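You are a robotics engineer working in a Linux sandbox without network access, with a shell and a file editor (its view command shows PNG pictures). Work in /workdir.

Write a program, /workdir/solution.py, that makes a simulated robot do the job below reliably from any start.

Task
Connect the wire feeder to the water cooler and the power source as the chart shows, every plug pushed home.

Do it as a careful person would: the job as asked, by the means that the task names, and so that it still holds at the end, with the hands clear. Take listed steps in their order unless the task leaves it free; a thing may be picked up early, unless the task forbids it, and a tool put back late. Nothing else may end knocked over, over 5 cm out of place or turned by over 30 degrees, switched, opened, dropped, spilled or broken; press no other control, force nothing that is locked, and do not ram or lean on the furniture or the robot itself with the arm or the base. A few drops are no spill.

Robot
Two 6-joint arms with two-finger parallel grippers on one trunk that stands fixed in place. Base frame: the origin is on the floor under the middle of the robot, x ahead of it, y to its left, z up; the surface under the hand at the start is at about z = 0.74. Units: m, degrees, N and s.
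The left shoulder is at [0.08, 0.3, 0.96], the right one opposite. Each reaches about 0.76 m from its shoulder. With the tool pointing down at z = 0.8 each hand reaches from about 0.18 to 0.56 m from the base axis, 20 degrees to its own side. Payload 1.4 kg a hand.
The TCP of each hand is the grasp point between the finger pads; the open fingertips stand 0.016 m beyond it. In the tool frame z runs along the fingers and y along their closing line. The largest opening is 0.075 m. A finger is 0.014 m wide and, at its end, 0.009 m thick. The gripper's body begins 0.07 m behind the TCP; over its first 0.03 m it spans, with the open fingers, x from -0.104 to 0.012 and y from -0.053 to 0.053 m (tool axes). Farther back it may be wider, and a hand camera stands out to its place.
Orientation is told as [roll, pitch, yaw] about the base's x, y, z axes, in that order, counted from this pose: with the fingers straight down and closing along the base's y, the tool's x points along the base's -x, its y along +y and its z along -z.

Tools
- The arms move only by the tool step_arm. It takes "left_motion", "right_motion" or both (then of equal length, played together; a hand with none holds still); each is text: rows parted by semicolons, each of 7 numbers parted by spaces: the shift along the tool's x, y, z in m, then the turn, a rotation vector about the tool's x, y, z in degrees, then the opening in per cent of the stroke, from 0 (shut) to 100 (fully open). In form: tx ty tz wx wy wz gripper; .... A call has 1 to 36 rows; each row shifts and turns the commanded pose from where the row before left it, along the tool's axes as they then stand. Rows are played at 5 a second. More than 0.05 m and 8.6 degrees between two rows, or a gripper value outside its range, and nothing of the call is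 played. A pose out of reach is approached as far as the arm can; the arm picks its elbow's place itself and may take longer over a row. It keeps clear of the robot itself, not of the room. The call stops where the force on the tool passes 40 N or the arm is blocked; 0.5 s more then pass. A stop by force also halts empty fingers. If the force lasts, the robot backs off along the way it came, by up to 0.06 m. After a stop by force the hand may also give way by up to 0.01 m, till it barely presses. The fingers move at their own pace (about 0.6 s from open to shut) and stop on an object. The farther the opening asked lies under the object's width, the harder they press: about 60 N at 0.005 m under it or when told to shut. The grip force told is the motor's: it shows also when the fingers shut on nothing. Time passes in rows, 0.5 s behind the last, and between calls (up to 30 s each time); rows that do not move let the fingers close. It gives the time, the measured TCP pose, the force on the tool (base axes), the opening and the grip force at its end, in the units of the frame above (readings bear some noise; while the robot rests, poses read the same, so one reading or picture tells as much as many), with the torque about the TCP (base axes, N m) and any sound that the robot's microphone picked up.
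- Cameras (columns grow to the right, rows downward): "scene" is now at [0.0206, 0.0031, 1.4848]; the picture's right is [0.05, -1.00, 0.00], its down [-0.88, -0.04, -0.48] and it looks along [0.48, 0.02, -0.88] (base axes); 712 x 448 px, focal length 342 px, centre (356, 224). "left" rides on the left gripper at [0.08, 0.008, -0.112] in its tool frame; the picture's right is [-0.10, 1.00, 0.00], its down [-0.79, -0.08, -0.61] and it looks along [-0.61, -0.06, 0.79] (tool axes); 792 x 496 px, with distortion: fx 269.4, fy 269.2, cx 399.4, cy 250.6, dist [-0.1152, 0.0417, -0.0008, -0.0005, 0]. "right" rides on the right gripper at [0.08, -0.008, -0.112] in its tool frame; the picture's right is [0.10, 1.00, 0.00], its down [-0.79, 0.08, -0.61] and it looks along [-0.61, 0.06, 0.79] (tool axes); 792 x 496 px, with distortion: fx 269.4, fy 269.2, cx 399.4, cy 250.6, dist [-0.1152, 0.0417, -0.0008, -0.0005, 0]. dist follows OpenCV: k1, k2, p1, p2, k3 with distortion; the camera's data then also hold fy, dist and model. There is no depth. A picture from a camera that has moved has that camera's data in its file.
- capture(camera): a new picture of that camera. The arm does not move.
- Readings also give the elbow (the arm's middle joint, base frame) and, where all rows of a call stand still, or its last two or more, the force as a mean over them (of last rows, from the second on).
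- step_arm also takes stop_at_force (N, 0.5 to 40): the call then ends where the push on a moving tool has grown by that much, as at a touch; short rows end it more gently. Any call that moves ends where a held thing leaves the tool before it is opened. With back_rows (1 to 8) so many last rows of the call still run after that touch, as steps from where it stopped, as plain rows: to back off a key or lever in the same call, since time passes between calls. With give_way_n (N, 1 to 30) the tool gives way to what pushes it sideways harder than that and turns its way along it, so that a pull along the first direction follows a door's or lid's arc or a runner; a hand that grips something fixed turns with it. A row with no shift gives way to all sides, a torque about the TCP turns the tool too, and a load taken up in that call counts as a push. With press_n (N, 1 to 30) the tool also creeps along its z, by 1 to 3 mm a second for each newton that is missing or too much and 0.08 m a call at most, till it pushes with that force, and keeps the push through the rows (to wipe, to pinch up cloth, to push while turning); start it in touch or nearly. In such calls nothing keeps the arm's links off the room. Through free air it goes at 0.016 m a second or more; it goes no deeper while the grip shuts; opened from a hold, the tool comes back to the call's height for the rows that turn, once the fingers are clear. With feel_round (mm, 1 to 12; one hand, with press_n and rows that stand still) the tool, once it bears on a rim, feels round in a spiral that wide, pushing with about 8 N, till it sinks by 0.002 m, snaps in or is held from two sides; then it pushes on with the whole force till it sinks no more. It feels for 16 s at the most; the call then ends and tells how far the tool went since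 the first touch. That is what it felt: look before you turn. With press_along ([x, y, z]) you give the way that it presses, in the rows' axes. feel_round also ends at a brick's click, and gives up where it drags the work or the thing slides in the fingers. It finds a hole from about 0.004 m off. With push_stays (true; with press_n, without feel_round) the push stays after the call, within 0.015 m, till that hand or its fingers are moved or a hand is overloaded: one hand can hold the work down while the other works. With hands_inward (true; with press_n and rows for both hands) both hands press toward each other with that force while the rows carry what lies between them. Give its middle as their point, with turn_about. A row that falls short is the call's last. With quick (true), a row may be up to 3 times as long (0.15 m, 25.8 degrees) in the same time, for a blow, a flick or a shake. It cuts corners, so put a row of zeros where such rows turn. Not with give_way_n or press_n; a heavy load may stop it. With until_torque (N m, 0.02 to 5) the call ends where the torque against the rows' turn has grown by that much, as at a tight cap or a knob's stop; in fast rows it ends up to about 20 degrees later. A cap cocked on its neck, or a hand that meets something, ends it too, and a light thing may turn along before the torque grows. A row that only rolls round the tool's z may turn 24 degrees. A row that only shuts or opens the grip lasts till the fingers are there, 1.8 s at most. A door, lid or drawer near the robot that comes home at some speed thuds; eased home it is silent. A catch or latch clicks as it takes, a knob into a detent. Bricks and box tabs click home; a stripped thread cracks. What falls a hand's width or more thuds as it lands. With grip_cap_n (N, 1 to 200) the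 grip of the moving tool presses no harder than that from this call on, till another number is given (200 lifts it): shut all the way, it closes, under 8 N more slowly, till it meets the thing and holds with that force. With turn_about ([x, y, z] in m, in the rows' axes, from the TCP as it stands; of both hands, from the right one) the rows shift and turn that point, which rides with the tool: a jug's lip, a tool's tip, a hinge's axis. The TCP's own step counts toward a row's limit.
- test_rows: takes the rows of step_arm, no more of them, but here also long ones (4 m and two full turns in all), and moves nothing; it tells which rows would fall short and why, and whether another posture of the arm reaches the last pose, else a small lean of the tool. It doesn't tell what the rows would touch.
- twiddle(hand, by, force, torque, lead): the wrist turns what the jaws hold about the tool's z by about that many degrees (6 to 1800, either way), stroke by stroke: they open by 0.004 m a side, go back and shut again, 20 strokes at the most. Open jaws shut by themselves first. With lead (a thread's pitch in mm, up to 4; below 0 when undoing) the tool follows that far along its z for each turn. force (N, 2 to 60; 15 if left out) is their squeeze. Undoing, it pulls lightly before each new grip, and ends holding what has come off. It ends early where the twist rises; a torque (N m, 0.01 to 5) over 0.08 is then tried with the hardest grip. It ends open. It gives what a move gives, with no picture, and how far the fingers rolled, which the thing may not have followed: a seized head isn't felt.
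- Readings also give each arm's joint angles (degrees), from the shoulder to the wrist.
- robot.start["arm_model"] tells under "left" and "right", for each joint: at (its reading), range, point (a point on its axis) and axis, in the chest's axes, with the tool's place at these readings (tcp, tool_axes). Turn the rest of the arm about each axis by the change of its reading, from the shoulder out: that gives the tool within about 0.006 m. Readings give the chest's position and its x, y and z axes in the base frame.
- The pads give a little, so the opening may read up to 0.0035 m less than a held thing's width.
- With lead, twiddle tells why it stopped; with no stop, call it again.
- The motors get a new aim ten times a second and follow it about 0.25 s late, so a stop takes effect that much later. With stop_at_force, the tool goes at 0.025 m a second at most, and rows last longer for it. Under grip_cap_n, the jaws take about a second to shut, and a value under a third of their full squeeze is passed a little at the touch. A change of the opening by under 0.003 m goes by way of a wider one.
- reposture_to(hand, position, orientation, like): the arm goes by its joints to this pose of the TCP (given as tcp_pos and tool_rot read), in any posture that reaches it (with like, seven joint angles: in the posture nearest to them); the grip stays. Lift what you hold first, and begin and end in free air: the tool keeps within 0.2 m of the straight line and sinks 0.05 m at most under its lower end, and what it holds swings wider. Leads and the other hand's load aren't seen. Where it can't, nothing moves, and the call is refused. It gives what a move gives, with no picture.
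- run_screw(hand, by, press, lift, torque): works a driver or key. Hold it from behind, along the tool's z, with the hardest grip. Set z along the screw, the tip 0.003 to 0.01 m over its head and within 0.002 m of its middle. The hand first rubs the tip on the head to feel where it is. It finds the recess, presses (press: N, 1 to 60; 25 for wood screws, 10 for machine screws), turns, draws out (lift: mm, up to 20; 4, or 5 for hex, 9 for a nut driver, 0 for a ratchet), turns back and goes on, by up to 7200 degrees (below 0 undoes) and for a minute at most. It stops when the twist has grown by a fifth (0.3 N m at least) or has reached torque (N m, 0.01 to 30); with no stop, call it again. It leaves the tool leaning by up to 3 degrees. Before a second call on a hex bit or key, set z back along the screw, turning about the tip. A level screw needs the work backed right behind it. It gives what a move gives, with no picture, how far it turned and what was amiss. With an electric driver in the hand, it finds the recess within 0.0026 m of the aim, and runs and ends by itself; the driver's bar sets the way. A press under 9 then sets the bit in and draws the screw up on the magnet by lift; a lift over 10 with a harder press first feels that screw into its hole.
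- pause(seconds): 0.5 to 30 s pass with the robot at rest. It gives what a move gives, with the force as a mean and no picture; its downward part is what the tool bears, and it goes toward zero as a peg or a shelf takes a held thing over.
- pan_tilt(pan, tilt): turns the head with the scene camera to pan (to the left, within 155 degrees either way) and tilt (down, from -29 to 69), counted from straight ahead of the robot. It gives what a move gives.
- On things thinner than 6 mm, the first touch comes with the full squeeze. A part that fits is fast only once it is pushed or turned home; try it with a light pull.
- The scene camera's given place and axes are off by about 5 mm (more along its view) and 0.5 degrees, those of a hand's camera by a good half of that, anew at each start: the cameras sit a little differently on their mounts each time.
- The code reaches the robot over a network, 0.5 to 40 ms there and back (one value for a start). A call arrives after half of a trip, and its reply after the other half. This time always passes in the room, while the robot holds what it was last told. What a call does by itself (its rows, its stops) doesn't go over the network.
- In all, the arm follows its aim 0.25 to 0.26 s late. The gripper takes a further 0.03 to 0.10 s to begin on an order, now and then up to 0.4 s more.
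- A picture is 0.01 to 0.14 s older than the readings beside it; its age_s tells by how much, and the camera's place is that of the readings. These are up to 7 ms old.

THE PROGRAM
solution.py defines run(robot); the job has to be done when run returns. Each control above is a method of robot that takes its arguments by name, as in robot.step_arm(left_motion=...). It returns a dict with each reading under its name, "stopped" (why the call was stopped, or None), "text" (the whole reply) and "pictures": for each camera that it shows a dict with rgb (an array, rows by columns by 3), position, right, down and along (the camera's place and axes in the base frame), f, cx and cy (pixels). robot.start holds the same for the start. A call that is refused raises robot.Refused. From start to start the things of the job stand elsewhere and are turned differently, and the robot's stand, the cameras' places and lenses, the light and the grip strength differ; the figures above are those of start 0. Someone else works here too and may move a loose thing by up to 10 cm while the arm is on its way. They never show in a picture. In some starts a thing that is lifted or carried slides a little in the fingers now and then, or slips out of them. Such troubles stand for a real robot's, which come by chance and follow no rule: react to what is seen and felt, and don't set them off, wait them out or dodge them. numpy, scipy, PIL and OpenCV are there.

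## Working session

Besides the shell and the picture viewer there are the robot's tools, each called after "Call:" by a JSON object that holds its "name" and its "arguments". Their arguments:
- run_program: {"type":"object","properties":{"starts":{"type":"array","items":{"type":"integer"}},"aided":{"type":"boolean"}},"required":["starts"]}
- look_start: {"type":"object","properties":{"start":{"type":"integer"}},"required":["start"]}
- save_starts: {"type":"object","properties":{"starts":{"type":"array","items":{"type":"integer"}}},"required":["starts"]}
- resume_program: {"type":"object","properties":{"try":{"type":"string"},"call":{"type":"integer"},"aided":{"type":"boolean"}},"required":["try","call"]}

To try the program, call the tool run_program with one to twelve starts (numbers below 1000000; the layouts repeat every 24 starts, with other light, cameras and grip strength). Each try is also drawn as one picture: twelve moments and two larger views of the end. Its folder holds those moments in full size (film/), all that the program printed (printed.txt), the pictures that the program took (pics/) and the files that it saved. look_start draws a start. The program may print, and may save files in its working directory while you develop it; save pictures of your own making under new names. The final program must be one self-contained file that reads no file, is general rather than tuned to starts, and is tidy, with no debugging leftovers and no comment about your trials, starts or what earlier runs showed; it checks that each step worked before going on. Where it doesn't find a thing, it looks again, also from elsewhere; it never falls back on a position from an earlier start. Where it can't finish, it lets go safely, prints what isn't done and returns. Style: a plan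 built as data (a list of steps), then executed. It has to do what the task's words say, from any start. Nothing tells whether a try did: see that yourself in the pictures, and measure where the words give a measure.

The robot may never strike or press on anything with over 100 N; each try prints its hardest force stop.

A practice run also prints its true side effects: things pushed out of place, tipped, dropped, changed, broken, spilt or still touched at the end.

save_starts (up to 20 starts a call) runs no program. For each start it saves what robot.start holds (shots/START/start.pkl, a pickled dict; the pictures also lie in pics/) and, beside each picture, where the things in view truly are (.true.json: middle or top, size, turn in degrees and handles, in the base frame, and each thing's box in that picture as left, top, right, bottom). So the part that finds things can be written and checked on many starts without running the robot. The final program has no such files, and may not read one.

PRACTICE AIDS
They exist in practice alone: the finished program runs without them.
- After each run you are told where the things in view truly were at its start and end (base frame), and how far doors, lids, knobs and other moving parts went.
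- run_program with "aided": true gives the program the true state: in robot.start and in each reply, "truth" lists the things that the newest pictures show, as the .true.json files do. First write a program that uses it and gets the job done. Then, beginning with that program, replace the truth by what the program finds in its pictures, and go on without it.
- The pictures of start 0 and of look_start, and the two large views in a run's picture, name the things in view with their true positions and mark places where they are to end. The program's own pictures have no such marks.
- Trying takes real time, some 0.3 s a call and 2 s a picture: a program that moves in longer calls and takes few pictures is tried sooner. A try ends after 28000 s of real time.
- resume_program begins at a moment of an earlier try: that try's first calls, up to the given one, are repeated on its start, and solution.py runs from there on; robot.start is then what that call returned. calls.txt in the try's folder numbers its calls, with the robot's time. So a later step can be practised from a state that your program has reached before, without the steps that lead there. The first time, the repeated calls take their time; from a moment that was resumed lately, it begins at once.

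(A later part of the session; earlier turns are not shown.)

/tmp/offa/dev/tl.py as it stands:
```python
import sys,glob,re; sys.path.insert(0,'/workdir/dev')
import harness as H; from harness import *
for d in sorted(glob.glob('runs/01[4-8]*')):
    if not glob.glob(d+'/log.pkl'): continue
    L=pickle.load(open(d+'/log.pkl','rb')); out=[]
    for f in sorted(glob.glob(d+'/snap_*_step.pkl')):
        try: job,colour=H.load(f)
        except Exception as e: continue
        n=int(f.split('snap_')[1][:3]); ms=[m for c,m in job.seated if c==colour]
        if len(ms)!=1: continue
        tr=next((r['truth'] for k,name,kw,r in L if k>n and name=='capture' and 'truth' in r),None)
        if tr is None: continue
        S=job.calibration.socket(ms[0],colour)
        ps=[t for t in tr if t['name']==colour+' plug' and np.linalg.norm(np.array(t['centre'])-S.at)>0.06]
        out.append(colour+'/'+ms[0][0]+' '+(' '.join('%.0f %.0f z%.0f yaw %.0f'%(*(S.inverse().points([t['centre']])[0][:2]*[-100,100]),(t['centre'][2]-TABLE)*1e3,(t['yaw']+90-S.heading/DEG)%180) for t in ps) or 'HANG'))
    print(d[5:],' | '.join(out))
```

```bash
cd /workdir && cat src/p6_holds.py
```

```text
# ------------------------------------------------------------------------------ choosing holds

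ENOUGH_ROOM = 0.002
PLENTY_OF_ROOM = 0.014
HIGH_MIDDLE = np.array([0.29, 0.0, 1.155])  # where a lead is held between both hands, over everything
DOWNWARD = Pose(np.zeros(3), spin(1, np.pi / 2))


def grasp(spine, radius, lean, roll):
    """The tool that holds a lying lead there, with a fingertip on the bench, and the tool lifted from there."""
    axes = tool_axes(spine.heading, lean, roll)
    upward = (spin(2, spine.heading) @ spin(0, roll))[..., 2]
    height = 0.003 * np.abs(axes[..., 2, 0]) + (radius + 0.003) * np.abs(axes[..., 2, 1]) - 0.017 * axes[..., 2, 2]
    tool = Pose(spine.at + ((TABLE + height - spine.at[..., 2]) / upward[..., 2])[..., None] * upward, axes)
    return tool, tool.moved(0.065 * upward - 0.012 * spine.ahead)


def open_for(radius):
    return 2 * radius + 0.013


@dataclass
class Hold:
    """A way to hold one end of a lead, so far behind the plug's tip: ready for a socket, or just so as to move it.

    The spine is the pose on the lead between the fingers, with x toward the tip. The hand faces the same way unless it is
    flipped. The cable is what there is of it between the hold and the lead's other plug. The plug is in the tool's frame.
    """
    side: str
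    colour: str
    behind: float
    radius: float
    lean: float
    flip: float = 0.0
    roll: float = 0.0
    cable: float = CABLE_LENGTH
    sighting: Sighting = None
    spine: Pose = None
    merit: float = 0.0
    ready: bool = False
    plug: Pose = None
    width: float = 0.0

    @property
    def lead(self):
        return LEADS[self.colour]

    @property
    def machine(self):
        return machine_for(self.colour, self.side)

    def tools_at(self, spine, roll=None):
        return grasp(spine @ level(0, 0, 0, self.flip), self.radius, self.lean, self.roll if roll is None else roll)

    @property
    def in_hand(self):
        """The spine in the tool's frame."""
        spine = level(0, 0, TABLE + self.radius, 0)
        return self.tools_at(spine, 0.0)[0].inverse() @ spine

    def outlet(self, spine):
        """Where the cable sets out toward the lead's other end."""
        return spine @ level(min(self.behind - self.lead.length, 0), 0, 0, np.pi)

    @property
    def hanging_length(self):
        return self.cable + self.lead.length

    @property
    def load(self):
        tip = self.in_hand.points([(min(self.behind, 0.12), 0, 0)])
        return np.vstack([self.outlet(self.in_hand).points([(STIFF_END, 0, 0)]), tip])


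def ready_hold(side, colour):
    lead = LEADS[colour]
    return Hold(side, colour, lead.hold_at, lead.radius, lead.lean, ready=True)


def machine_for(colour, side):
    """Each hand serves that one of a lead's two machines which stands more to its side."""
    machines = [name for name in MACHINES if name in dict(CHART[colour])]
    return machines[side == "right"]


def tether_length(cable):
    return cable - 2 * STIFF_END - 0.02


def station(calibration, side):
    """Where a plug's tip is best laid by the arm on that side: out at the end of the row of machines, pointing away."""
    if side == "left":
        return calibration.front @ level(-0.19, bench_end(calibration) - 0.03, 0, np.pi / 2)
    return calibration.front @ level(-0.18, -0.5, 0, -np.pi / 2)


def bench_end(calibration):
    return (calibration.front.inverse() @ calibration.panel("cooler")).at[1] + WALL


def off_the_bench(calibration, points):
    """How far points lie outside the free strip between the machines and the bench's edge."""
    return Box(calibration.front, (-0.22, -0.62, -1), (-0.07, bench_end(calibration) - 0.02, 1)).distance(points).clip(0)


def nominal_plug(lead):
    """Where a plug lies in the tool's frame when it is held ready."""
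    tool, _ = grasp(level(0, 0, TABLE + lead.radius, 0), lead.radius, lead.lean, 0.0)
    return tool.inverse() @ level(lead.hold_at, 0, TABLE + lead.radius, 0)


def room_to_grasp(room, tools, radius):
    opening = open_for(np.max(radius))
    return np.minimum(np.minimum(*(room.clearance_at(tool, opening) for tool in tools)), PLENTY_OF_ROOM)


def crowding(room, bench, lead, spine, radius, tool):
    """How much other leads are in the way of a hand that comes down on this one, counted as a loss of room."""
    beside = grid((-0.006, 0.002, 0.01), (-0.012, -0.006, 0.006, 0.012))
    beside = beside + np.asarray(radius)[..., None, None] * np.sign(beside) * [0, 1]
    camera = tool @ level(*GRIPPER_BALLS[-1, :3], 0)
    under_camera = bench.clutter(lead, Pose(camera.at, spine.axes), grid((-0.012, 0, 0.012), (-0.016, -0.008, 0, 0.008, 0.016)))
    return (0.018 * bench.clutter(lead, spine, beside) + 0.008 * under_camera * (camera.at[..., 2] < TABLE + 0.045)
            + 0.5 * (0.005 - room.gap_to_loops(tool, hand_balls(0.03))).clip(0, 0.05))


def plug_crowding(bench, lead, plug):
    """The same for other leads that a plug rests on or against."""
    return 0.012 * bench.clutter(lead, plug, grid(-lead.length * np.linspace(0, 1.2, 7), np.linspace(-1, 1, 5) * (lead.radius + 0.003)))


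def plugging_pose(room, lead, socket, held):
    """The socket, rolled about its axis so that the hand has most room, and how much that is."""
    rolls = np.arange(-50, 51, 5) * DEG
    mouths = socket @ Pose(np.zeros(3), spin(0, rolls))
    gap = np.min([room.clearance_at(mouths.moved(depth * socket.ahead) @ held.inverse(), opening)
                  for depth, opening in ((lead.pin, open_for(lead.radius)), (-0.04, 2 * lead.radius))], 0)
    gap[overstretched(room.calibration.joints(room.side, mouths.moved(0.04 * socket.ahead) @ held.inverse()))] = -1
    best = np.argmax(np.minimum(gap, 0.008) - 0.005 * np.abs(rolls))
    return mouths[best], gap[best]


def moving_holds(room, colour, sighting):
    """The holds for hoisting a lead or for laying its end elsewhere."""
    lead = LEADS[colour]
    on_body = sighting.behind < lead.body[1] - 0.004
    usable = np.flatnonzero(sighting.shown & (on_body | (sighting.behind > lead.length + 0.015)))
    usable = np.r_[usable[:10], usable[10:24:2]]
    index, flip, lean, roll = grid(usable, (0, np.pi), np.arange(-20, 41, 20) * DEG, np.arange(-30, 31, 15) * DEG).T
    index = index.astype(int)
    spine, behind = sighting.spine[index], sighting.behind[index]
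    radius = np.where(on_body, lead.radius, lead.cable_radius)[index]
    tools = grasp(spine @ level(0, 0, 0, flip), radius, lean, roll)
    gap = room_to_grasp(room, tools, radius)
    under_loop = np.minimum.accumulate(room.across_to_loops(sighting.spine, [0, 0.03]))[index] < 0.012
    merit = (gap - 0.03 * roll ** 2 - 0.005 * np.abs(roll) - 0.002 * np.abs(lean) - 0.05 * behind - 0.1 * (behind - 0.14).clip(0)
             - 0.015 * under_loop - crowding(room, sighting.bench, lead, spine, radius, tools[0]))
    pinches = on_body[index] | (np.abs(roll) < 20 * DEG)
    cable = CABLE_LENGTH - (behind - lead.length).clip(0)
    return [Hold(room.side, colour, behind[i], radius[i], lean[i], flip[i], roll[i], cable[i], sighting, spine[i], merit[i])
            for i in np.flatnonzero(pinches & (gap > ENOUGH_ROOM))]


def raised(lead, plug, rise):
    """A held plug's pose after its front has been seen to be so much higher. That is part sliding and part tipping."""
    tilt = turn_vector(nominal_plug(lead).axes.T @ plug.axes)[1]
    return plug.nudged([0, 0, 1.3 * rise, 0, np.clip(tilt - rise / 0.08, -3 * DEG, 6 * DEG) - tilt, 0])


def room_to_hover(room, hold, tools):
    """What there is of room for a hand that holds an end over the bench, as a merit."""
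    tips = tools.points(hold.load)[:, 1]
    gap = np.min([room.clearance_at(tools, 2 * hold.radius)] + [box.distance(tips) - 0.01 for box in room.firm], 0)
    balls = np.vstack([hand_balls(2 * hold.radius), np.column_stack([hold.load, [0.01, 0.01]])])
    soft_gap = room.gap_to_loops(tools, balls)
    return np.where(gap > 0.008, np.minimum(gap, 0.02), -1) + np.minimum(soft_gap, 0.01) + 2 * np.minimum(soft_gap, 0)


def room_to_lay(room, bench, hold, spines, roll):
    """What there is of room on the bench for the hand and the end that it lays down, as a merit."""
    tools = hold.tools_at(spines, roll)
    gap = room_to_grasp(room, tools, hold.radius)
    tips = spines @ level(min(hold.behind, 0.2), 0, 0, 0)
    return (np.where(gap > ENOUGH_ROOM, gap / 2, -1) - crowding(room, bench, hold.lead, spines, hold.radius, tools[0]) / 2
            - (0.02 - np.min([box.distance(tips.at) for box in room.firm], 0)).clip(0) - plug_crowding(bench, hold.lead, tips))


def place_to_lay(room, bench, hold, wanted):
    """The spine and the roll for laying a held end down where there is room, as near as may be to a wanted spine."""
    calibration = room.calibration
    dx, dy, swing = grid(np.arange(-0.3, 0.081, 0.02), np.arange(-0.16, 0.161, 0.02), np.arange(-60, 61, 10) * DEG).T
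    spines = level(*wanted.at[:2], TABLE + hold.radius, wanted.heading) @ level(dx, dy, 0, swing)
    plugs = spines @ level(min(hold.behind, 0.2), 0, 0, 0)
    roll, ease = room.least_turn((0, -20, 20), lambda roll: hold.tools_at(spines, roll)[0])
    merit = (-0.06 * np.abs(dx) - 0.04 * np.abs(dy) - 0.012 * np.abs(swing) + ease
             - 0.4 * (off_the_bench(calibration, plugs.at) + off_the_bench(calibration, spines.at))
             - 0.6 * (0.035 - room.across_to_loops(plugs, np.arange(-0.12, 0.01, 0.03))).clip(0))
    keep = np.argsort(0.012 * RANDOM.uniform(size=len(merit)) - merit)[:600]
    spines, plugs, roll = spines[keep], plugs[keep], roll[keep]
    merit = (merit[keep] + room_to_lay(room, bench, hold, spines, roll)
             - 0.02 * bench.clutter(hold.lead, plugs, grid(np.arange(-0.16, 0.01, 0.02), np.arange(-0.03, 0.031, 0.006))))
    best = np.argmax(merit)
    if merit[best] < -0.5:
        raise Setback("there is no place to lay it down")
    return spines[best], roll[best]


def holding_pose(room, hold, outlets, merit, coming_from=None):
    """The tool pose, with room and at ease, that puts a held end's outlet at the best of these poses.

    A ready hold's camera is beside the cable, which is to droop away from it. Coming from given joint angles, the wrist is
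    not to turn by more than its straight way allows.
    """
    tools = outlets @ hold.outlet(hold.in_hand).inverse()
    q = room.calibration.joints(room.side, tools)
    cramped = 0.03 * (-15 * DEG - q[:, 1]).clip(0) + 0.08 * (np.abs(q[:, 4] - np.pi / 2) - 50 * DEG).clip(0)
    merit = merit + np.minimum(room.leeway(q), 0.055) - ~room.reaches(tools) - cramped
    if hold.ready:
        merit += 0.06 * outlets.axes[:, 2, 2].clip(max=0)
    if coming_from is not None:
        merit -= 0.05 * (np.abs(q - coming_from)[:, 3:] - 80 * DEG).clip(0).sum(1)
    keep = np.argsort(-merit)[:600]
    merit = merit[keep] + RANDOM.uniform(0, 0.002, len(keep)) + room_to_hover(room, hold, tools[keep])
    if merit.max() < -0.5:
        raise Setback(f"there is no room for the {room.side} hand with its end")
    return tools[keep[np.argmax(merit)]]


def following_pose(room, hold, far):
    """Where a hand can hold its end at ease while the cable runs to it from a far outlet."""
    back, left, height, heading = grid(np.arange(0.1, 0.29, 0.02), np.arange(-0.66, 0.61, 0.02), (0.07, 0.1, 0.13, 0.16),
                                       np.arange(-120, 121, 10) * DEG).T
    spines = room.calibration.front @ level(-back, left, TABLE + height - SOCKET_ROW, heading)
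    own = hold.outlet(spines)
    chord = own.at - far.at
    leaving, arriving = (wrapped(heading - np.arctan2(chord[:, 1], chord[:, 0])) for heading in (far.heading, spines.heading))
    at_ease = 0.95 * hold.cable * (1 - (2 * leaving ** 2 - leaving * arriving + 2 * arriving ** 2) / 30)
    stretch = np.linalg.norm(chord + STIFF_END * (own.ahead - far.ahead), axis=1) - tether_length(hold.cable)
    merit = (-0.3 * np.abs(np.linalg.norm(chord, axis=1) - at_ease) - (stretch > -0.005) - 0.1 * height
             - 0.012 * (leaving ** 2 + leaving * arriving + arriving ** 2) - 0.2 * off_the_bench(room.calibration, spines.at))
    keep = np.argsort(-merit)[:12000]
    return holding_pose(room, hold, own[keep], merit[keep])


def attitudes(dips):
    """Poses at the origin whose x points every way at these dips (degrees), with every roll about it."""
    heading, dip, roll = grid(np.arange(0, 360, 15), dips, np.arange(0, 360, 15)).T * DEG
    return Pose(np.zeros(3), spin(2, heading) @ spin(1, dip) @ spin(0, roll))


def taking_poses(lead, plugs):
    """The tool poses by which a hand comes up to a hanging plug from the side of its z: afar, to either side, near, and holding it."""
    return [plugs @ Pose(MM * np.array([-up, aside, out]), spin(1, swing * DEG)) @ nominal_plug(lead).inverse()
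            for up, aside, out, swing in ((40, 0, 85, 20), (25, 45, 65, 12), (25, -45, 65, 12), (10, 0, 40, 6), (0, 0, 0, 0))]


def clear_of_cable(lead, plug, cable):
    """The pose from which to hold a hanging plug: its own, tipped so that the hand's camera does not push a bent cable."""
    grip = plug @ level(-lead.hold_at, 0, 0, 0)
    passing = (grip.inverse() @ cable).points([(-0.12, 0, 0)])[0]
    return grip @ Pose(np.zeros(3), spin(1, np.clip(passing[2] / -passing[0], 0, 3 * DEG))) @ level(lead.hold_at, 0, 0, 0)


def room_to_take(room, lead, plugs):
    return np.min([room.clearance_at(tools, 0.05) for tools in taking_poses(lead, plugs)], 0).clip(max=0.04)


def facing(room, lead, plug):
    """A hanging plug, rolled about its axis so that its z points to the side from which a hand can best take it."""
    plugs = plug @ Pose(np.zeros(3), spin(0, np.arange(-180, 180, 4) * DEG))
    gap = room_to_take(room, lead, plugs)
    if gap.max() < ENOUGH_ROOM:
        raise Setback("the hanging plug is out of reach")
    return plugs[np.argmax(gap)]


def hanging_spot(room, lead, misses):
    """Where a plug is best hung up for this arm to take it: over the middle of the bench, and facing the hand.

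    After each miss it is another place.
    """
    way, front = SIDES[room.side], room.calibration.front
    back, aside, heading = grid(np.arange(0.11, 0.22, 0.02), np.arange(-0.1, 0.3, 0.03), np.arange(40, 150, 5) * DEG).T
    plugs = front @ level(-back, way * aside, TABLE + 0.14 - SOCKET_ROW, 0)
    plugs = level(*plugs.at.T, way * heading) @ DOWNWARD
    merit = (room_to_take(room, lead, plugs) + distances(plugs.at, room.loops).min(1).clip(max=0.05)
             - 0.1 * np.abs(back - 0.16) - 0.1 * np.abs(plugs.at[:, 1]) + RANDOM.uniform(0, 0.003 + 0.01 * misses, len(back)))
    return plugs[np.argmax(merit)]


def hoisting_pose(room, hold, spot):
    """Where a hand holds its end so that the other plug hangs at a spot, with the cable bending away from the hand that is to
    take it there. If this hand keeps its hold, the two holds are to twist the cable little."""
    outlets = attitudes((0, 20, 40, 60, 75))
    outlets = outlets.moved(spot.at - dangling(outlets, hold.hanging_length).at[-1])
    sideways = outlets.ahead * [1, 1, 0]
    merit = 0.015 * (sideways @ spot.axes[:, 2]).clip(max=0) - 0.01 * np.linalg.norm(sideways, axis=1)
    if hold.ready:
        hand_side = outlets.heading - np.arctan2(outlets.axes[:, 2, 1], outlets.axes[:, 2, 2])
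        merit += 0.01 * SIDES[hold.side] * wrapped(hand_side - np.pi)
    return holding_pose(room, hold, outlets, merit)


def shifted_pose(room, hold, outlet, shift):
    """Where a hand holds its end so that the hanging lead is shifted by so much, or by as much as can be."""
    steps = grid(np.linspace(0, 1, 6), np.linspace(0, 1, 6), np.arange(-20, 21, 10) * DEG)
    shifts = steps[:, [0, 0, 1]] * shift
    outlets = Pose(outlet.at + shifts, spin(2, steps[:, 2]) @ outlet.axes)
    return holding_pose(room, hold, outlets, -0.5 * np.linalg.norm((shift - shifts) * [1, 1, 0.5], axis=1) - 0.05 * np.abs(steps[:, 2]))


def leaving_pose(room, hold, outlet, spot):
    """Where a hand first hoists a lead, if loops lie over it on its way to the spot: short of them. Else None."""
    front = room.calibration.front
    held, wanted = (front.inverse() @ outlet).at[1], (front.inverse() @ spot).at[1]
    way = np.sign(held - wanted)
    loops = way * front.inverse().points(room.loops[1:])[:, 1]
    between = loops[(loops > way * wanted) & (loops < way * held)]
    if len(between) == 0:
        return None
    outlets, beyond = attitudes((0, 20, 40, 60, 75)), between.max() - way * wanted + 0.07
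    beyond = beyond + RANDOM.uniform(0, 0.15, len(outlets.at))
    tips = spot.at - 0.05 * UP + way * beyond[:, None] * front.axes[:, 1]
    outlets = outlets.moved(tips - dangling(outlets, hold.hanging_length).at[-1])
    return holding_pose(room, hold, outlets, 0.01 * outlets.ahead @ outlet.ahead - 0.1 * beyond)


def lowering_poses(room, hold, outlet, goal):
    """Poses by which a hand brings a hanging lead down toward a goal, so that it is drawn along the bench and not pushed."""
    foot = np.r_[dangling(outlet, hold.hanging_length).at[-1, :2], TABLE]
    for angle in (20 * DEG, 45 * DEG):
        slope = np.sin(angle) * unit((goal.at - foot) * [1, 1, 0]) + np.cos(angle) * UP
        outlets = attitudes((0, 20, 40, 60)).moved(foot + 0.95 * hold.hanging_length * slope)
        yield holding_pose(room, hold, outlets, 0.03 * outlets.axes[:, 2, 2] - 0.05 * outlets.ahead @ slope)


def spread_pose(room, hold, cable):
    """Where a hand holds its end when the lead sags between both hands."""
    inward = np.array([0, -SIDES[hold.side], 0])
    outlets = attitudes((0, 20, 40)).moved(HIGH_MIDDLE - 0.38 * cable * inward)
    return holding_pose(room, hold, outlets, 0.04 * outlets.ahead @ unit(inward - 0.4 * UP))


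def releasing_pose(room, hold, far, cable, coming_from):
    """Where a hand can let go of its end so that it hangs still from a far outlet."""
    end = dangling(far, cable - 0.015)[-1]
    outlets = attitudes((-30, -45, -60, -75, -89))
    outlets = outlets.moved(end.at + 0.06 * (-end.ahead - outlets.ahead))
    return holding_pose(room, hold, outlets, -0.05 * outlets.ahead @ end.ahead, coming_from)
```

```bash
cd /workdir && cat dev/harness.py dev/off.py; cat dev/stub.py dev/build.py dev/ed.py
```

```text
"""dev harness: logs calls, snapshots the job; solution.py sets options and calls run"""
import sys,pickle,time,copy,functools,traceback,io,builtins
sys.path.insert(0,'/workdir/dev')
import sol; from sol import *
np.set_printoptions(precision=4,suppress=True,linewidth=200)
class Proxy:
    def __init__(s,robot,n=0):
        s.r=robot; s.start=robot.start; s.Refused=robot.Refused; s.n=n; s.log=[]; s.last=robot.start; s.truth=robot.start.get('truth')
    def __getattr__(s,name):
        if name.startswith('__'): raise AttributeError(name)
        def call(**kw):
            r=getattr(s.r,name)(**kw); s.n+=1
            if 'time_s' in r: s.last=r
            if 'truth' in r and name=='capture': s.truth=r['truth']
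            s.log.append((s.n,name,kw,{k:v for k,v in r.items() if k!='pictures'}))
            for l in r['text'].split('\n'):
                if l and not l.startswith(('left_','right_','time_s','chest','head','truth','left joints','right joints','picture','stops so')) and name!='capture': say('   |',l[:120])
            return r
        return call
P=None; LOG=[None]; FAIL=[]
def say(*a):
    if LOG[0] is None: LOG[0]=open('log.txt','w')
    print(f'[{P.n} {P.last["time_s"]:.0f}s]',*a,file=LOG[0],flush=True)
def told(*a): say('!!',*a); FAIL.append(a)
class Pk(pickle.Pickler):
    def persistent_id(s,o):
        if o is P: return 'robot'
        if isinstance(o,(Bench,View)): return 'none'
class Un(pickle.Unpickler):
    def persistent_load(s,i): return P if i=='robot' else None
def snap(job,tag,extra=None):
    with open(f'snap_{P.n:03d}_{tag}.pkl','wb') as f: Pk(f).dump((job,extra))
def load(f): return Un(open(f,'rb')).load()
def wrap(cls,name,before=None,after=None):
    f=getattr(cls,name)
    def g(self,*a,**k):
        if before: before(self,*a,**k)
        r=f(self,*a,**k)
        if after: after(self,r,*a,**k)
        return r
    setattr(cls,name,g)
def tplug(colour,near):
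    c=[t for t in (P.truth or []) if t['name']==colour+' plug' and 'centre' in t]
    return min(c,key=lambda t:np.linalg.norm(np.array(t['centre'])-near)) if c else None
def cmp(colour,plug):
    c=plug.at-plug.ahead*LEADS[colour].length/2; t=tplug(colour,c)
    return '' if t is None else "T(%.0f %.1f %.1f)"%tuple((np.array(t['centre'])-c)@plug.axes*1e3)+f" tilt {t['tilt']}"
def fr(p):
    q=JOB[0].calibration.panel('feeder').inverse()@p; return f'{-q.at[0]*100:.0f}/{q.at[1]*100:+.0f}@{q.heading/DEG:.0f}'
def hs(h): return f"{h.side[0].upper()}{'!' if h.ready else '~'}{h.machine[0] if h.machine else '*'+h.colour} {fr(h.spine)} s{h.behind*1e3:.0f}{' flip' if h.flip else ''} l{h.lean/DEG:.0f} r{h.roll/DEG:.0f} m{h.merit*1e3:.0f} match {h.sighting.match:.2f}"
def ts(side,tool):
    j=JOB[0]; p=tool@j.holds[side].in_hand; return f'{side[0].upper()} {fr(p)} h{(p.at[2]-TABLE)*100:.0f}'+(f' dip{-np.arcsin(np.clip(p.ahead[2],-1,1))/DEG:.0f}' if abs(p.ahead[2])>0.1 else '')+(f' r{np.arctan2(p.axes[2,1],p.axes[2,2])/DEG:.0f}' if abs(p.axes[2,1])>0.1 else '')
VERB=[0]
def hooks():
    sol.print=told
    wrap(Job,'choose_hold',after=lambda j,h,*a:h or say('nohold')); wrap(Job,'choose_hold',after=lambda j,h,*a:h and say('hold',hs(h),cmp(h.colour,h.sighting.plug)))
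    wrap(Job,'aim_again',after=lambda j,h,h0:(AIM.__setitem__(0,h),say('aimed' if h is not h0 else 'BLIND',np.round((h0.spine.inverse()@h.spine).at[:2]*1e3,1),f'{(h.spine.heading-h0.spine.heading)/DEG:.1f}',cmp(h.colour,h.spine@level(h.behind,0,0,0)) if h.ready else '')))
    def grip(b,r,side,o):
        if o==0 and not AIM[0]: say('shut',b.opening[side])
        if o==0 and AIM[0]:
            j=JOB[0]; h=AIM[0]; t=h.tools_at(h.spine)[0]; e=t.inverse()@j.tool(side); say('shut',b.opening[side],'F',b.force[side],'tool err',np.round((j.tool(side).at-t.at)@h.spine.axes*1e3,1),np.round(turn_vector(e.axes)/DEG,1))
    wrap(Body,'set_grip',after=grip)
    def lk(j,v,cam,*a,**k):
        if cam!='scene':
            d=j.drift[cam]; t=j.calibration.true_tool(cam,j.body.read[cam])
            if VERB[0]>1 or not v.anchored: say('look',cam,v.anchored,'drift',np.round(((d@t).at-t.at)*1e3,1),np.round(turn_vector(d.axes)/DEG,2),np.round(j.calibration.state[Calibration.SLOTS[cam]][:6]/DEG,1))
        elif not v.anchored: say('look scene',v.anchored)
        snap(j,'look',(cam,v.pose))
    wrap(Job,'look',after=lk)
    def ph(p):
        j=p.job; side,mouth,held=p.side,p.mouth,p.plug; h=j.holds[side]; snap(j,'push',(side,h.lead,mouth,held)); PUSH[:]=[side,mouth,held]; say('push',side[0].upper()+h.machine[0],'roll',round(np.arcsin(mouth.axes[2,1])/DEG),'held',np.round((nominal_plug(h.lead).inverse()@held).at*1e3,1),cmp(h.colour,j.tool(side)@held))
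    def done(*a):
        if TIPS: say('   tips',''.join(TIPS))
        PUSH.clear(); TIPS.clear()
    wrap(Push,'run',before=ph,after=done); wrap(Push,'find_rim',after=lambda p,r:TIPS.append(' rim %.1f'%(r*1e3))); wrap(Push,'drive',before=lambda p,r:TIPS.append(' [%.1f %.1f %.1f:'%((p.tip[0]-r)*1e3,*p.tip[1:]*1e3)),after=lambda p,d,r:TIPS.append(' =%.1f]'%(d*1e3)))
    def pl(b,r,paths,*a,**k):
        if PUSH and TIPS and TIPS[-1][-1] in ':)':
            side=PUSH[0]; TIPS.append('(%.1f %.1f %.1f %.0fN)'%(*((JOB[0].tool(side)@PUSH[2]).at-PUSH[1].at)@spin(2,PUSH[1].heading)*1e3,-b.force[side]@PUSH[1].ahead))
    wrap(Body,'play',after=pl)
    wrap(Job,'free_hands',before=done)
    def go(j,goals,**k):
        if set(goals)&set(j.holds): say('carry',' '.join(ts(s,t) for s,t in goals.items()))
    wrap(Job,'go',before=go)
    wrap(Job,'put_down',before=lambda j,h:say('down',h.side[0].upper()))
    wrap(Job,'hoist',before=lambda j,h:say('hoist',h.side[0].upper()))
    wrap(Job,'let_go',before=lambda j,h:say('letgo',h.side[0].upper()))
    wrap(Job,'take_hanging',before=lambda j,h:(AIM.__setitem__(0,None),say('take',other(h.side)[0].upper())),after=lambda j,r,h:say('taken',j.body.opening[other(h.side)],np.round((nominal_plug(h.lead).inverse()@j.holds[other(h.side)].plug).at*1e3,1)))
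    wrap(Job,'view',after=lambda j,v,*a,**k:(setattr(v,'n',P.n),setattr(v,'raw',v.pose)))
    wrap(Sight,'rise_of',after=lambda s,r,lead,plug:(say('rise %.1f'%(r*1e3)),pickle.dump((lead,plug,s.view.pose,s.view.camera,JOB[0].calibration.mount,JOB[0].body.opening,r),open(f'rise_{P.n:03d}.pkl','wb'))))
    ofit=sol.fit_hanging
    def fh(sights,lead,guess,doubt):
        plug,cab,m=ofit(sights,lead,guess,doubt); colour=[c for c in LEADS if LEADS[c] is lead][0]; d=guess.inverse()@plug; mid=level(-lead.length/2,0,0,0)
        say('fit',len(sights),'m%.2f'%m,'moved',np.round((mid.inverse()@d@mid).at*1e3,1),np.round(turn_vector(d.axes)[1:]/DEG,1),'tilt %.1f'%(np.arccos(-plug.ahead[2])/DEG),'b%.1f'%(-(plug.inverse()@cab).ahead[2]/DEG),''.join(str(getattr(s.view,'anchored',''))[:1] for s in sights),cmp(colour,plug))
        pickle.dump((colour,guess,plug,sights[-1].view.pose,sights[-1].view.camera,JOB[0].calibration.mount,JOB[0].tool(sights[-1].view.camera),[(s.view.n,s.view.pose,s.view.raw,getattr(s.view,'anchored',None)) for s in sights]),open(f'fit_{P.n:03d}.pkl','wb')); return plug,cab,m
    sol.fit_hanging=fh
    wrap(Job,'get_bearings',after=lambda j,r:say('arms',j.arms,'mounted',j.mounted))
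    def cn(j,colour):
        if sum(c==colour for c,_ in j.seated)<2: say('==',colour,f'real {time.time()-T0:.0f}')
    def ch(j,colour):
        snap(j,'step',colour)
        if time.time()-T0>LIMIT[0]: raise TimeoutError
    wrap(Job,'next_move',before=ch)
    def att(j,action,*a):
        def g(*a):
            try: action(*a)
            except ValueError: traceback.print_exc(file=LOG[0]); raise
        return oatt(j,g,*a)
    oatt=Job.attempt; Job.attempt=att
    wrap(Job,'connect',before=cn); wrap(Job,'lay_out',before=cn)
    wrap(Job,'__init__',after=lambda j,*a:JOB.__setitem__(0,j))
AIM=[None]
JOB=[None];TIPS=[];PUSH=[];T0=time.time();LIMIT=[1e9]
def start(robot,resume=None,verbose=0):
    global P
    VERB[0]=verbose; hooks()
    P=Proxy(robot,int(resume.split('snap_')[1].split('_')[0]) if resume else 0)
    if resume: JOB[0],extra=load(resume); return JOB[0],extra
    return None,None
def judge(job):
    P.capture(camera='scene'); out=[]
    for colour,lead in LEADS.items():
        for m,_ in CHART[colour]:
            s=job.calibration.socket(m,colour); c=s.at+s.ahead*(lead.pin-lead.length/2); t=tplug(colour,c)
            e=None if t is None else (np.array(t['centre'])-c)@s.axes*1e3
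            ok=e is not None and np.abs(e).max()<5; say('end',colour,m,(colour,m) in job.seated,None if e is None else e.round(1))
            if not ok or (colour,m) not in job.seated: out.append(colour+'/'+m[0])
    return out
def run(robot,verbose=1,limit=1200):
    LIMIT[0]=limit; start(robot,None,verbose)
    try: sol.run(P)
    except TimeoutError: print('TIMEOUT')
    except Exception: traceback.print_exc(file=LOG[0]); print(traceback.format_exc()[-400:])
    finally:
        miss=judge(JOB[0]) if P.truth else '?'; print('seated',len(JOB[0].seated),'missing',miss,'setbacks',len(FAIL),f'real {time.time()-T0:.0f} cpu {time.process_time():.0f}'); finish()
def finish(): pickle.dump(P.log,open('log.pkl','wb'))
"""offline: the whole job with ideal arms and a follow-the-leader rope. off.py [-v] starts"""
import sys; sys.path.insert(0,'/workdir/dev')
from e1 import *
import sol, harness as H, pickle, time, re
V='-v' in sys.argv; HO='-h' in sys.argv
STEP=0.01
class FB:
    def __init__(s,W): s.W=W; s.im={}; s.found={}
    def plugs(s,lead):
        c=[k for k in LEADS if LEADS[k] is lead][0]; return [(s.W.plug(c,e),0.7) for e in (0,1) if (c,e) not in s.W.fixed]
    def sighting(s,lead,plug,match):
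        c=[k for k in LEADS if LEADS[k] is lead][0]; r=s.W.rope[c]
        if np.linalg.norm(r[0]-plug.at[:2])>0.01: r=r[::-1]
        on=np.arange(lead.pin+0.014,lead.length-0.004,0.008); behind=np.r_[on,lead.length+SPINE_STEP*np.arange(1,37)]
        S=np.arange(len(r))*STEP; f=lambda b:np.stack([np.interp(b,S,r[:,0]),np.interp(b,S,r[:,1])],-1)
        p=f(behind); d=f(behind-0.01)-f(behind+0.01)
        p[:len(on)]=plug.at[:2]-on[:,None]*plug.ahead[:2]; d[:len(on)]=plug.ahead[:2]
        return Sighting(plug,match,level(p[:,0],p[:,1],TABLE+np.where(behind<lead.length,lead.radius,lead.cable_radius),np.arctan2(d[:,1],d[:,0])),behind,np.ones(len(behind),bool),s)
    def lost_ends(s,lead): return []
    def shows(s,look,points):
        if look not in s.im:
            im=-np.ones((1000,1000),np.float32)
            for c in LEADS:
                if LEADS[c].look==look: cv2.polylines(im,[np.rint(s.W.rope[c]*500+[200,500]).astype(np.int32)],False,1.0,5)
            s.im[look]=im
        return sample(s.im[look],points[...,:2]*500+[200,500])
    clutter=Bench.clutter; ends=Bench.ends
class World:
    def __init__(s,n,job):
        T={}
        for cam in('scene','left','right'):
            for t in truth(n,cam): T[(t['name'],tuple(np.round(t.get('centre',[0]),2)))]=t
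        F=job.calibration.panel('feeder'); s.rope={}; s.fixed={}
        for c,l in LEADS.items():
            ps=sorted([np.array(k[1][:2]) for k in T if k[0]==c+' plug'],key=lambda p:-p@F.axes[:2,1])
            if len(ps)<2: ps=[ps[0]+0.52*F.axes[:2,1],ps[0]]
            m=(ps[0]+ps[-1])/2; d=unit(ps[-1]-ps[0]); N=round((CABLE_LENGTH+2*l.length)/STEP)+1
            s.rope[c]=m+(np.arange(N)-(N-1)/2)[:,None]*STEP*d
    def fine(s,c): r=s.rope[c]; return np.vstack([r,(r[1:]+r[:-1])/2])
    def plug(s,c,e):
        r=s.rope[c][::1-2*e]; d=r[0]-r[6]; return level(*r[0],TABLE+LEADS[c].radius,np.arctan2(d[1],d[0]))
    def drag(s,c,e,spine,behind):
        r=s.rope[c][::1-2*e]; k=max(round(behind/STEP)+3,9)
        r[:k]=spine.at[:2]+(behind-np.arange(k)*STEP)[:,None]*unit(spine.ahead[:2])
        if (c,1-e) in s.fixed:
            a,b=r[k-1].copy(),r[-9].copy(); ta=unit(r[k-1]-r[k-2]); tb=unit(r[-8]-r[-9]); t=np.linspace(0,1,len(r)-9-k+2)[:,None]; L=len(t)*STEP*1.1
            r[k-1:-8]=(2*t**3-3*t**2+1)*a+(t**3-2*t**2+t)*L*ta+(3*t**2-2*t**3)*b+(t**3-t**2)*L*tb
        else:
            for i in range(k,len(r)): r[i]=r[i-1]+STEP*unit(unit(r[i]-r[i-1])+0.15*unit(r[i-1]-r[i-2]))
class Out(list):
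    def append(s,x):
        if V: print(f'[{time.process_time():.0f}]',x,end=', ',flush=True)
        else: list.append(s,x)
def run(n):
    class R: Refused=Exception
    r=R(); r.start=pickle.load(open(f'/workdir/shots/{n}/start.pkl','rb')); job=Job(r); H.JOB[0]=job; job.arms=list(SIDES)
    job.look('scene',r.start['pictures']['scene']); st=true_state(n); job.calibration.state[:9]=np.where(st!=0,st,job.calibration.state[:9]); W=World(n,job); out=Out(); B=job.body; rows=[0]
    for s in SIDES: B.read[s]=forward(s,PARKED)
    def play(paths,**k):
        for poses in zip(*paths.values()):
            rows[0]+=1
            for s,p in zip(paths,poses): B.read[s]=B.aim[s]=p
    B.play=play; cur=[None]
    def grip(s,o): B.grip[s]=o; B.opening[s]=o or 2*cur[0].radius-0.002
    B.set_grip=grip
    co=job.close_on
    def close(h,p): cur[0]=h; co(h,p); W.rope[h.colour]=W.rope[h.colour]*0+[2,2]+np.arange(len(W.rope[h.colour]))[:,None]*[0.01,0]
    job.close_on=close
    job.look=lambda *a,**k:None; job.watch_hanging=lambda s,l,p:p; job.view=lambda s:None; sol.Sight=lambda v:type('S',(),{'rise_of':lambda *a:0})()
    sol.fit_hanging=lambda sights,lead,plug,doubt:(plug,plug@level(-lead.length,0,0,0),0.7)
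    job.bench=lambda cam:FB(W)
    def aim(h): out.append(H.hs(h).split(' match')[0] if V else H.hs(h)[:2]); return h
    job.aim_again=aim
    def push(p): job.glide(p.side,p.tool_at(job.holds[p.side].lead.pin*INWARD/MM)); out.append('IN')
    Push.run=push
    go=job.go
    def go2(goals,**k):
        r0=rows[0]; t=time.process_time()
        try: go(goals)
        finally:
            if V and set(goals)&set(job.holds): out.append('>'+' '.join(H.ts(s,t) for s,t in goals.items())+f' #{rows[0]-r0}')
    job.go=go2
    pd=job.put_down
    def pd2(h):
        out.append('down'); pd(h); sp=job.tool(h.side)@h.in_hand; r=W.rope[h.colour]
        r[:]=sp.at[:2]+(h.behind-np.arange(len(r))*STEP)[:,None]*sp.ahead[:2]
    job.put_down=pd2
    for name in ('hoist','let_go','take_hanging'):
        def mk(name,f):
            def g(h): out.append(name[:4]); f(h)
            return g
        setattr(job,name,mk(name,getattr(job,name)))
    sol.MOVES=8; sol.print=lambda *a:out.append('!!'+a[0][-30:])
    t=time.process_time()
    for a,*d in make_plan()[1:7]:
        out.append(('\n  ' if V else '| ')+d[0])
        getattr(job,a)(*d)
    print(n,len(job.seated),f'{time.process_time()-t:.0f}s rows {rows[0]}',(', ' if V else ' ').join(out),flush=True)
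for n in sys.argv[1:]:
    if n[0]!='-': run(int(n))
import sys; sys.path.insert(0,'/workdir/dev')
import harness
def run(robot): harness.run(robot,1,3000)
import glob,sys
src=''.join(open(f).read() for f in sorted(glob.glob('/workdir/src/p*.py'))).rstrip('\n')+'\n'
open('/workdir/dev/sol.py','w').write(src)
if 'final' in sys.argv: open('/workdir/solution.py','w').write(src)
import glob
class Ed:
    def __init__(s,p): s.p=p if '/' in p else glob.glob(f'/workdir/src/{p}_*.py')[0]; s.s=open(s.p).read()
    def sub(s,a,b):
        assert s.s.count(a)==1,(a,s.s.count(a)); s.s=s.s.replace(a,b); s.save()
    def cut(s,a,b,new):
        i=s.s.index(a); j=s.s.index(b,i) if b else len(s.s); s.s=s.s[:i]+new+s.s[j:]; s.save()
    def save(s): open(s.p,'w').write(s.s)
```

```bash
cd /workdir && cat src/p3_calib.py; cat dev/sm.py dev/tl.py dev/mc.py dev/pg.py; ls runs | tail -20
```

```text
# ------------------------------------------------------------------------------ machines and calibration


def panel_edges(design):
    """The dark-to-bright edges on a front panel, as pairs of points in the panel's frame."""
    def circle(u, v, radius, count):
        angle = 2 * np.pi * (np.arange(count)[:, None] + [0, 0.01]) / count
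        return on_panel(np.stack([u + radius * np.cos(angle), v + radius * np.sin(angle)], -1))

    def line(*corners):
        return outline(on_panel(corners), 8 * MM)

    across, low, high = design.screws
    edges = [circle(u, v, RING_RADIUS / MM, 24) for u, v in design.sockets.values()]
    edges += [circle(u, v, 3.3, 8) for u in (-across, across) for v in (low, high)]
    edges += [line((a, c), (b, c), (b, d), (a, d), (a, c)) for a, b, c, d in design.prints]
    a, b, c, _ = design.band
    edges.append(line((a, c), (b, c)))
    if design.paint:
        edges.append(line((a, c), (b, c), (b, -39), (a, -39), (a, c))[round((b - a) / 8):])
    return np.vstack(edges)


def panel_probes(design, from_above):
    """Points on a machine, in its panel's frame, by the look that they have."""
    probes = {look: [] for look in ("blue", "red", "green", "ink", "paper")}
    for colour, place in design.sockets.items():
        if colour != "grey":
            probes[colour if colour != "black" else "ink"] += list(on_panel(place + grid((-9, 9), (-9, 9))))
    a, b, c, d = design.band
    probes["ink"] += list(on_panel(grid(np.linspace(a + 6, b - 6, 6), [c + 3, d - 3])))
    probes["paper"] += list(on_panel(grid(np.linspace(a + 15, b - 15, 5), [-29])))
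    probes["paper"] += list(on_panel(grid([a + 8, b - 8], [30, 70])))
    if from_above and design.paint:
        half = design.width / 2 - 0.02
        probes[design.paint] += list(grid((0.02, 0.08, 0.14), (-half, half), [design.top - SOCKET_ROW]))
    return {look: np.array(points) for look, points in probes.items() if points}


EDGES = {name: panel_edges(design) for name, design in MACHINES.items()}


def machine_match(view, name, evidence, panels):
    """How much the picture looks like a machine with its panel at these poses in the camera's frame."""
    total = 0
    for look, points in panel_probes(MACHINES[name], view.camera == "scene").items():
        uv, inside = view.pixels(panels.points(points))
        total = total + (sample(evidence[look], uv) * inside).sum(-1)
    return total


class Calibration:
    """A Kalman filter for the machines' places and for the errors of the cameras and the joints.

    An arm's errors are those of its six joints, and that of its hand's place in the first posture.
    """

    SLOTS = {"cooler": slice(0, 3), "feeder": slice(3, 6), "power": slice(6, 9), "scene": slice(9, 15),
             "left": slice(15, 24), "right": slice(24, 33)}
    MACHINE_SPREAD = [0.02, 0.02, 5 * DEG]
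    SCENE_SPREAD = [0.004, 0.004, 0.008, 0.6 * DEG, 0.6 * DEG, 0.6 * DEG]
    ARM_SAG = [0, 0.5 * DEG, 0.7 * DEG, 0, 0, 0, 0.001, 0, -0.002]
    ARM_SPREAD = [0.5 * DEG, 0.5 * DEG, 0.6 * DEG, 3 * DEG, 2 * DEG, 3.5 * DEG, 0.003, 0.003, 0.003]
    ARM_TILT = spin(1, -0.9 * DEG)
    PICTURE_SPREAD = [0.0012] * 3 + [0.35 * DEG] * 3
    MOUNT_SPREAD = np.array([0.003, 0.003, 0.005, 0.2 * DEG, 0.2 * DEG, 0.2 * DEG])

    def __init__(self, first_tools, mounts):
        self.first_tool = dict(first_tools)
        self.first_joints = {side: backward(side, tool) for side, tool in first_tools.items()}
        self.told_mount, self.mount = dict(mounts), dict(mounts)
        self.state = np.r_[np.zeros(15), self.ARM_SAG * 2]
        self.covariance = np.diag(np.square(self.MACHINE_SPREAD * 3 + self.SCENE_SPREAD + self.ARM_SPREAD * 2))

    def panel(self, name, state=None):
        x, y, heading = (self.state if state is None else state)[self.SLOTS[name]]
        return level(x, y, SOCKET_ROW, heading)

    @property
    def front(self):
        """The frame of the bench: in front of the feeder's middle, in line with the cooler's panel."""
        feeder, cooler = self.panel("feeder"), self.panel("cooler")
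        middle = feeder.toward(cooler, 0.5)
        return middle @ level((middle.inverse() @ cooler).at[0], (middle.inverse() @ feeder).at[1], 0, 0)

    def socket(self, name, colour):
        """The socket's mouth; x points into it."""
        return self.panel(name) @ Pose(on_panel(MACHINES[name].sockets[colour]), np.eye(3))

    def stand(self, side, state=None):
        """The frame in which an arm's model holds."""
        error = (self.state if state is None else state)[self.SLOTS[side]]
        hand = forward(side, self.first_joints[side] + error[:6]).at
        return Pose(self.first_tool[side].at + error[6:] - self.ARM_TILT @ hand, self.ARM_TILT)

    def true_joints(self, side, read, state=None):
        return backward(side, read) + (self.state if state is None else state)[self.SLOTS[side]][:6]

    def read_joints(self, side, q):
        return q - self.state[self.SLOTS[side]][:6]

    def tool(self, side, q, state=None):
        return self.stand(side, state) @ forward(side, q)

    def joints(self, side, tool):
        return backward(side, self.stand(side).inverse() @ tool)

    def true_tool(self, side, read, state=None):
        return self.tool(side, self.true_joints(side, read, state), state)

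    def read_tool(self, side, tool):
        return forward(side, self.read_joints(side, self.joints(side, tool)))

    def balls(self, side, q, opening):
        centres, radii = arm_balls(side, q, opening)
        return self.stand(side).points(centres), radii

    def camera(self, view, state=None):
        side = view.camera
        if side == "scene":
            return view.read.nudged((self.state if state is None else state)[self.SLOTS[side]])
        return self.true_tool(side, view.read @ self.told_mount[side].inverse(), state) @ self.mount[side]

    def fit_mount(self, view, opening):
        """Finds where a hand's camera really sits from the outline of its open fingers."""
        finger = outline(FINGER_OUTLINE + [0, opening / 2, 0], 3.5 * MM)
        edges = np.vstack([finger[:, ::-1], finger * [1, -1, 1]])
        told = self.told_mount[view.camera]

        def edges_at(x):
            mount = told.nudged(x)
            return (edges - mount.at) @ mount.axes

        fits = [fit_edges(view, edges_at, np.diag(self.MOUNT_SPREAD ** -2), np.r_[x, y, 0, 0, 0, 0], (8, 6, 4, 3, 2))
                for x, y in grid((-0.002, 0.002), (-0.002, 0.002))]
        x, _, matched, _ = max(fits, key=lambda fit: fit[2])
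        if matched > 0.6 * len(edges):
            self.mount[view.camera] = told.nudged(x)
        return matched > 0.6 * len(edges)

    def find_machines(self, view):
        """Looks anew, in the head camera's picture, for each machine that is not where it is thought to be."""
        evidence = view.evidence(view.robot, 0.2)
        into_camera = view.pose.inverse()
        shares = []
        for name, way in (("feeder", 0), ("cooler", 1), ("power", -1)):
            def panel_at(x):
                return into_camera @ level(x[..., 0], x[..., 1], SOCKET_ROW, x[..., 2])

            def score(x):
                return machine_match(view, name, evidence, panel_at(x))

            def fitted(place):
                x, _, matched, _ = fit_edges(view, lambda x: panel_at(place + x).points(EDGES[name]),
                                             np.diag(np.power(self.MACHINE_SPREAD, -2)), np.zeros(3), (4, 3, 2, 2), view.robot)
                return matched / len(EDGES[name]), place + x

            slot = self.SLOTS[name]
            share = fitted(self.state[slot])[0]
            if share < 0.6:
                starts = self.places_beside_feeder(name, way) if way else grid(
                    np.arange(0.2, 0.75, 0.012), np.arange(-0.55, 0.55, 0.015), np.arange(-60, 61, 8) * DEG)
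                best = starts[np.argsort(-score(starts))[:60]]
                guesses = [climb(score, some, [0.008, 0.008, 3 * DEG])[0] for some in (best, *best[::12])]
                better, place = max(map(fitted, guesses), key=lambda fit: fit[0])
                if better > 1.2 * share:
                    share, self.state[slot] = better, place
                    self.covariance[slot], self.covariance[:, slot] = 0, 0
                    self.covariance[slot, slot] = np.diag(np.square(self.MACHINE_SPREAD))
            shares.append(share)
        return shares

    def places_beside_feeder(self, name, way):
        feeder = self.panel("feeder")
        apart = (MACHINES["feeder"].width + MACHINES[name].width) / 2
        near = grid(np.arange(-0.12, 0.12, 0.008), way * (apart + np.arange(0, 0.18, 0.008)), np.arange(-24, 25, 4) * DEG)
        return np.column_stack([feeder.points(near * [1, 1, 0])[:, :2], near[:, 2] + feeder.heading])

    def update(self, view, hidden, wide=False):
        """Fits the panels in a picture. On success the picture's pose and the calibration are corrected."""
        spread = np.array(self.PICTURE_SPREAD) * (0.3 if view.camera == "scene" else 3 if wide else 1)
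        prior = np.diag(np.r_[np.zeros(33), spread ** 2])
        prior[:33, :33] = self.covariance
        view.pose = self.camera(view)
        shown = {}
        for name, edges in EDGES.items():
            panel = self.panel(name)
            facing = unit(panel.points(edges[:, 0]) - view.pose.at) @ panel.ahead > 0.2
            shown[name] = edges[facing & (view.project(panel.points(edges[:, 0]))[1] | wide)]
        if sum(len(edges) for edges in shown.values()) < 40:
            return False

        def camera_at(x):
            return self.camera(view, self.state + x[:33]).nudged(x[33:])

        def edges_at(x):
            back = camera_at(x).inverse()
            return np.vstack([(back @ self.panel(name, self.state + x[:33])).points(edges)
                              for name, edges in shown.items()])

        start = self.rough_fit(view, camera_at, prior) if wide else np.zeros(39)
        spans = (4, 3, 3, 2, 2) if view.camera == "scene" else (10, 8, 6, 4, 3, 2, 2)
        x, information, matched, visible = fit_edges(view, edges_at, np.linalg.inv(prior), start, spans, hidden)
        if matched < max(30, 0.4 * visible) or x @ np.linalg.solve(prior, x) > 60:
            return False
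        view.pose = camera_at(x)
        self.state = self.state + x[:33]
        self.covariance = np.linalg.inv(information)[:33, :33] + np.diag([0.0003 ** 2] * 33)
        return True

    def rough_fit(self, view, camera_at, prior):
        """A first guess for update from the panels' colours, while the joints' errors are still unknown."""
        back = view.pose.inverse()
        changes = [back @ camera_at(1e-5 * e) for e in np.eye(39)]
        slope = np.array([np.r_[change.at, turn_vector(change.axes)] for change in changes]).T / 1e-5
        root = np.linalg.cholesky(slope @ prior @ slope.T)
        evidence = view.evidence(view.robot, 0.2)

        def score(x):
            cameras = view.pose.nudged(x @ root.T).inverse()
            return (sum(machine_match(view, name, evidence, cameras @ self.panel(name)) for name in MACHINES)
                    - 0.3 * (x ** 2).sum(1))

        best, _ = climb(score, 1.3 * RANDOM.normal(size=(3000, 6)), 0.35, rounds=9, brood=40)
        return prior @ slope.T @ np.linalg.solve(root.T, best)

    def boxes(self, seated):
        """The machines with their handles and knobs, and the plugs that sit in them with the start of their cables."""
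        boxes = []
        for colour, name in seated:
            lead = LEADS[colour]
            boxes.append(Box(self.socket(name, colour), (lead.pin - lead.length - STIFF_END, -lead.radius, -lead.radius),
                             (0, lead.radius, lead.radius)))
        for name, design in MACHINES.items():
            panel, half, top = self.panel(name), design.width / 2, design.top - SOCKET_ROW
            boxes.append(Box(panel, (0, -half, -0.1), (design.depth, half, top)))
            boxes.append(Box(panel, (0.04, -0.015, top), (design.depth - 0.04, 0.015, top + 0.045)))
            for knob in on_panel(design.knobs) if design.knobs else ():
                boxes.append(Box(panel, knob - [0.022, 0.017, 0.017], knob + [0, 0.017, 0.017]))
        return boxes


"""compact log: sm.py run [from_call [to_call]] [-c carries] [-f fits] [-t tips]"""
import sys,re,glob
C,F,T=('-'+k in sys.argv for k in 'cft'); A=[a for a in sys.argv if a[0]!='-']
for d in sorted(glob.glob('/workdir/runs/'+A[1])):
    lo=int(A[2]) if len(A)>2 else 0; hi=int(A[3]) if len(A)>3 else 1e9
    print('#####',d.split('/')[-1],end=''); last=None
    for l in open(d+'/log.txt'):
        m=re.match(r'\[(\d+) (\d+)s\] (.*)',l)
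        if not m:
            if 'sol.py' in l or 'Error' in l: print('\n',l.rstrip()[-60:],end='')
            continue
        n,t,s=int(m[1]),m[2],re.sub(' +',' ',m[3].strip()); w=s.split()
        if not lo<=n<=hi: continue
        if s.startswith('=='): print(f'\n{w[1]} {t}s:',end='')
        elif s.startswith('hold'): print(f' [{n}]',re.sub(r' match| l4[678]| s(53|50|62)\b| r0| l0','',s[5:].split(' T(')[0]),end='')
        elif s.startswith('BLIND'): print(' blind',end='')
        elif s.startswith('nohold'): print(f' [{n}] NOHOLD',end='')
        elif w[0] in('hoist','letgo','down'): print(f' {w[0]}',end='')
        elif w[0]=='rise': print(f' ^{w[1]}',end='')
        elif w[0]=='take': print(f' take{w[1]}{n}',end='')
        elif w[0]=='fit':
            if w[1]=='1': print('.',end='')
            else: print(' ('+w[2]+(' '+s.split('tilt ',1)[1] if F else '')+')',end='')
        elif s.startswith('carry') and C: print(' >'+s[6:],end='')
        elif s.startswith('shut') and 'tool' in s:
            z=float(re.search(r'tool err \[([^\]]*)\]',s)[1].split()[2])
            if z>3.5: print(f' high{z:.0f}',end='')
        elif s.startswith('!!'):
            x=s.split(': ',1)[-1].replace('the force on the tool passed its limit at','').replace('a move was stopped in','')[:48].split('(the')[0]
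            print(' !!"' if x==last else f' !!{n} {x};',end=''); last=x
        elif s.startswith('push'): print(f' push{w[1]}{n}'+(f' roll{w[3]}' if w[3]!='0' else '')+(' '+s[s.find('T('):] if F and 'T(' in s else ''),end='')
        elif s.startswith('tips'): print(f' x{s.count("[")}'+(' '+s[5:] if T else ''),end='')
        elif s.startswith('| heard'): print(' '+s[9:].upper().replace('SNAP','ok'),end='')
        elif s.startswith('| stopped') and ('touch' in s or 'grown' in s or 'push' in s): print(' touch',end='')
        elif 'out of reach' in s: print(' SHORT',end='')
    print()
"""tl.py run from to [colour]: log lines plus true places of a lead at each capture"""
import sys,pickle,re,numpy as np
run,a,b=sys.argv[1],int(sys.argv[2]),int(sys.argv[3]); col=sys.argv[4] if len(sys.argv)>4 else None; J='-j' in sys.argv
L={}
for l in open(f'/workdir/runs/{run}/log.txt'):
    m=re.match(r'\[(\d+) ',l)
    if m: L.setdefault(int(m[1]),[]).append(re.sub(' +',' ',l.rstrip())[:170])
for n,name,kw,r in pickle.load(open(f'/workdir/runs/{run}/log.pkl','rb')):
    if not a<=n<=b: continue
    if name=='capture' and col:
        for t in r.get('truth',[]):
            if t['name'].startswith(col) and not J: print('   ',n,t['name'][len(col)+1:],t['centre'],t.get('corners',''),t.get('tilt',''))
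    if name=='step_arm' and J:
        for s in('left','right'):
            if s+'_motion' in kw: print('   ',n,s[0],kw[s+'_motion'].count(';')+1,np.round(r[s+'_tcp_pos'],3),np.round(r[s+'_joint angles']).astype(int),np.round(r[s+'_contact_force']),r[s+'_opening'])
    for l in L.get(n,[]): print(l)
"""mc.py run start:call ... : montage of the pictures taken at those calls (or the last before)"""
from fv import *
T=[]; A=[a for a in sys.argv[1:] if a[0]!='-']; full='-w' in sys.argv
for a in A[1:]:
    s,n=a.split(':'); P=pics(f'{A[0]}_start{s}'); k=max(k for k in P if k<=int(n)); im=cv2.imread(P[k][0])
    if 'scene' in P[k][0]: im=cv2.resize(im[90:350,160:550],(600,400),interpolation=cv2.INTER_CUBIC)
    elif full: im=cv2.resize(im,(600,400),interpolation=cv2.INTER_AREA)
    else: im=im[:400,96:696].copy()
    cv2.putText(im,f'{s}:{k}',(5,22),0,0.7,(0,255,255),2); T.append(im)
while len(T)%3: T.append(0*T[0])
cv2.imwrite('/workdir/dev/g.png',np.vstack([np.hstack(T[i:i+3]) for i in range(0,len(T),3)]))
from fv import *
T=[]
for a in sys.argv[1:]:
    r,s,n=a.split(':'); P=pics(f'{r}_start{s}'); im=cv2.imread(P[int(n)][0])[140:330,310:480]; im=cv2.resize(im,None,fx=2.3,fy=2.3,interpolation=cv2.INTER_CUBIC)
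    cv2.putText(im,a,(5,22),0,0.7,(0,255,255),2); T.append(im)
while len(T)%4: T.append(0*T[0])
cv2.imwrite('g.png',np.vstack([np.hstack(T[i:i+4]) for i in range(0,len(T),4)]))
027_start20
027_start3
027_start4
027_start5
028_start1
028_start2
028_start20
028_start3
028_start5
029_start1
029_start2
029_start20
029_start3
029_start5
030_start10
030_start2
030_start20
030_start22
030_start4
030_start5
```

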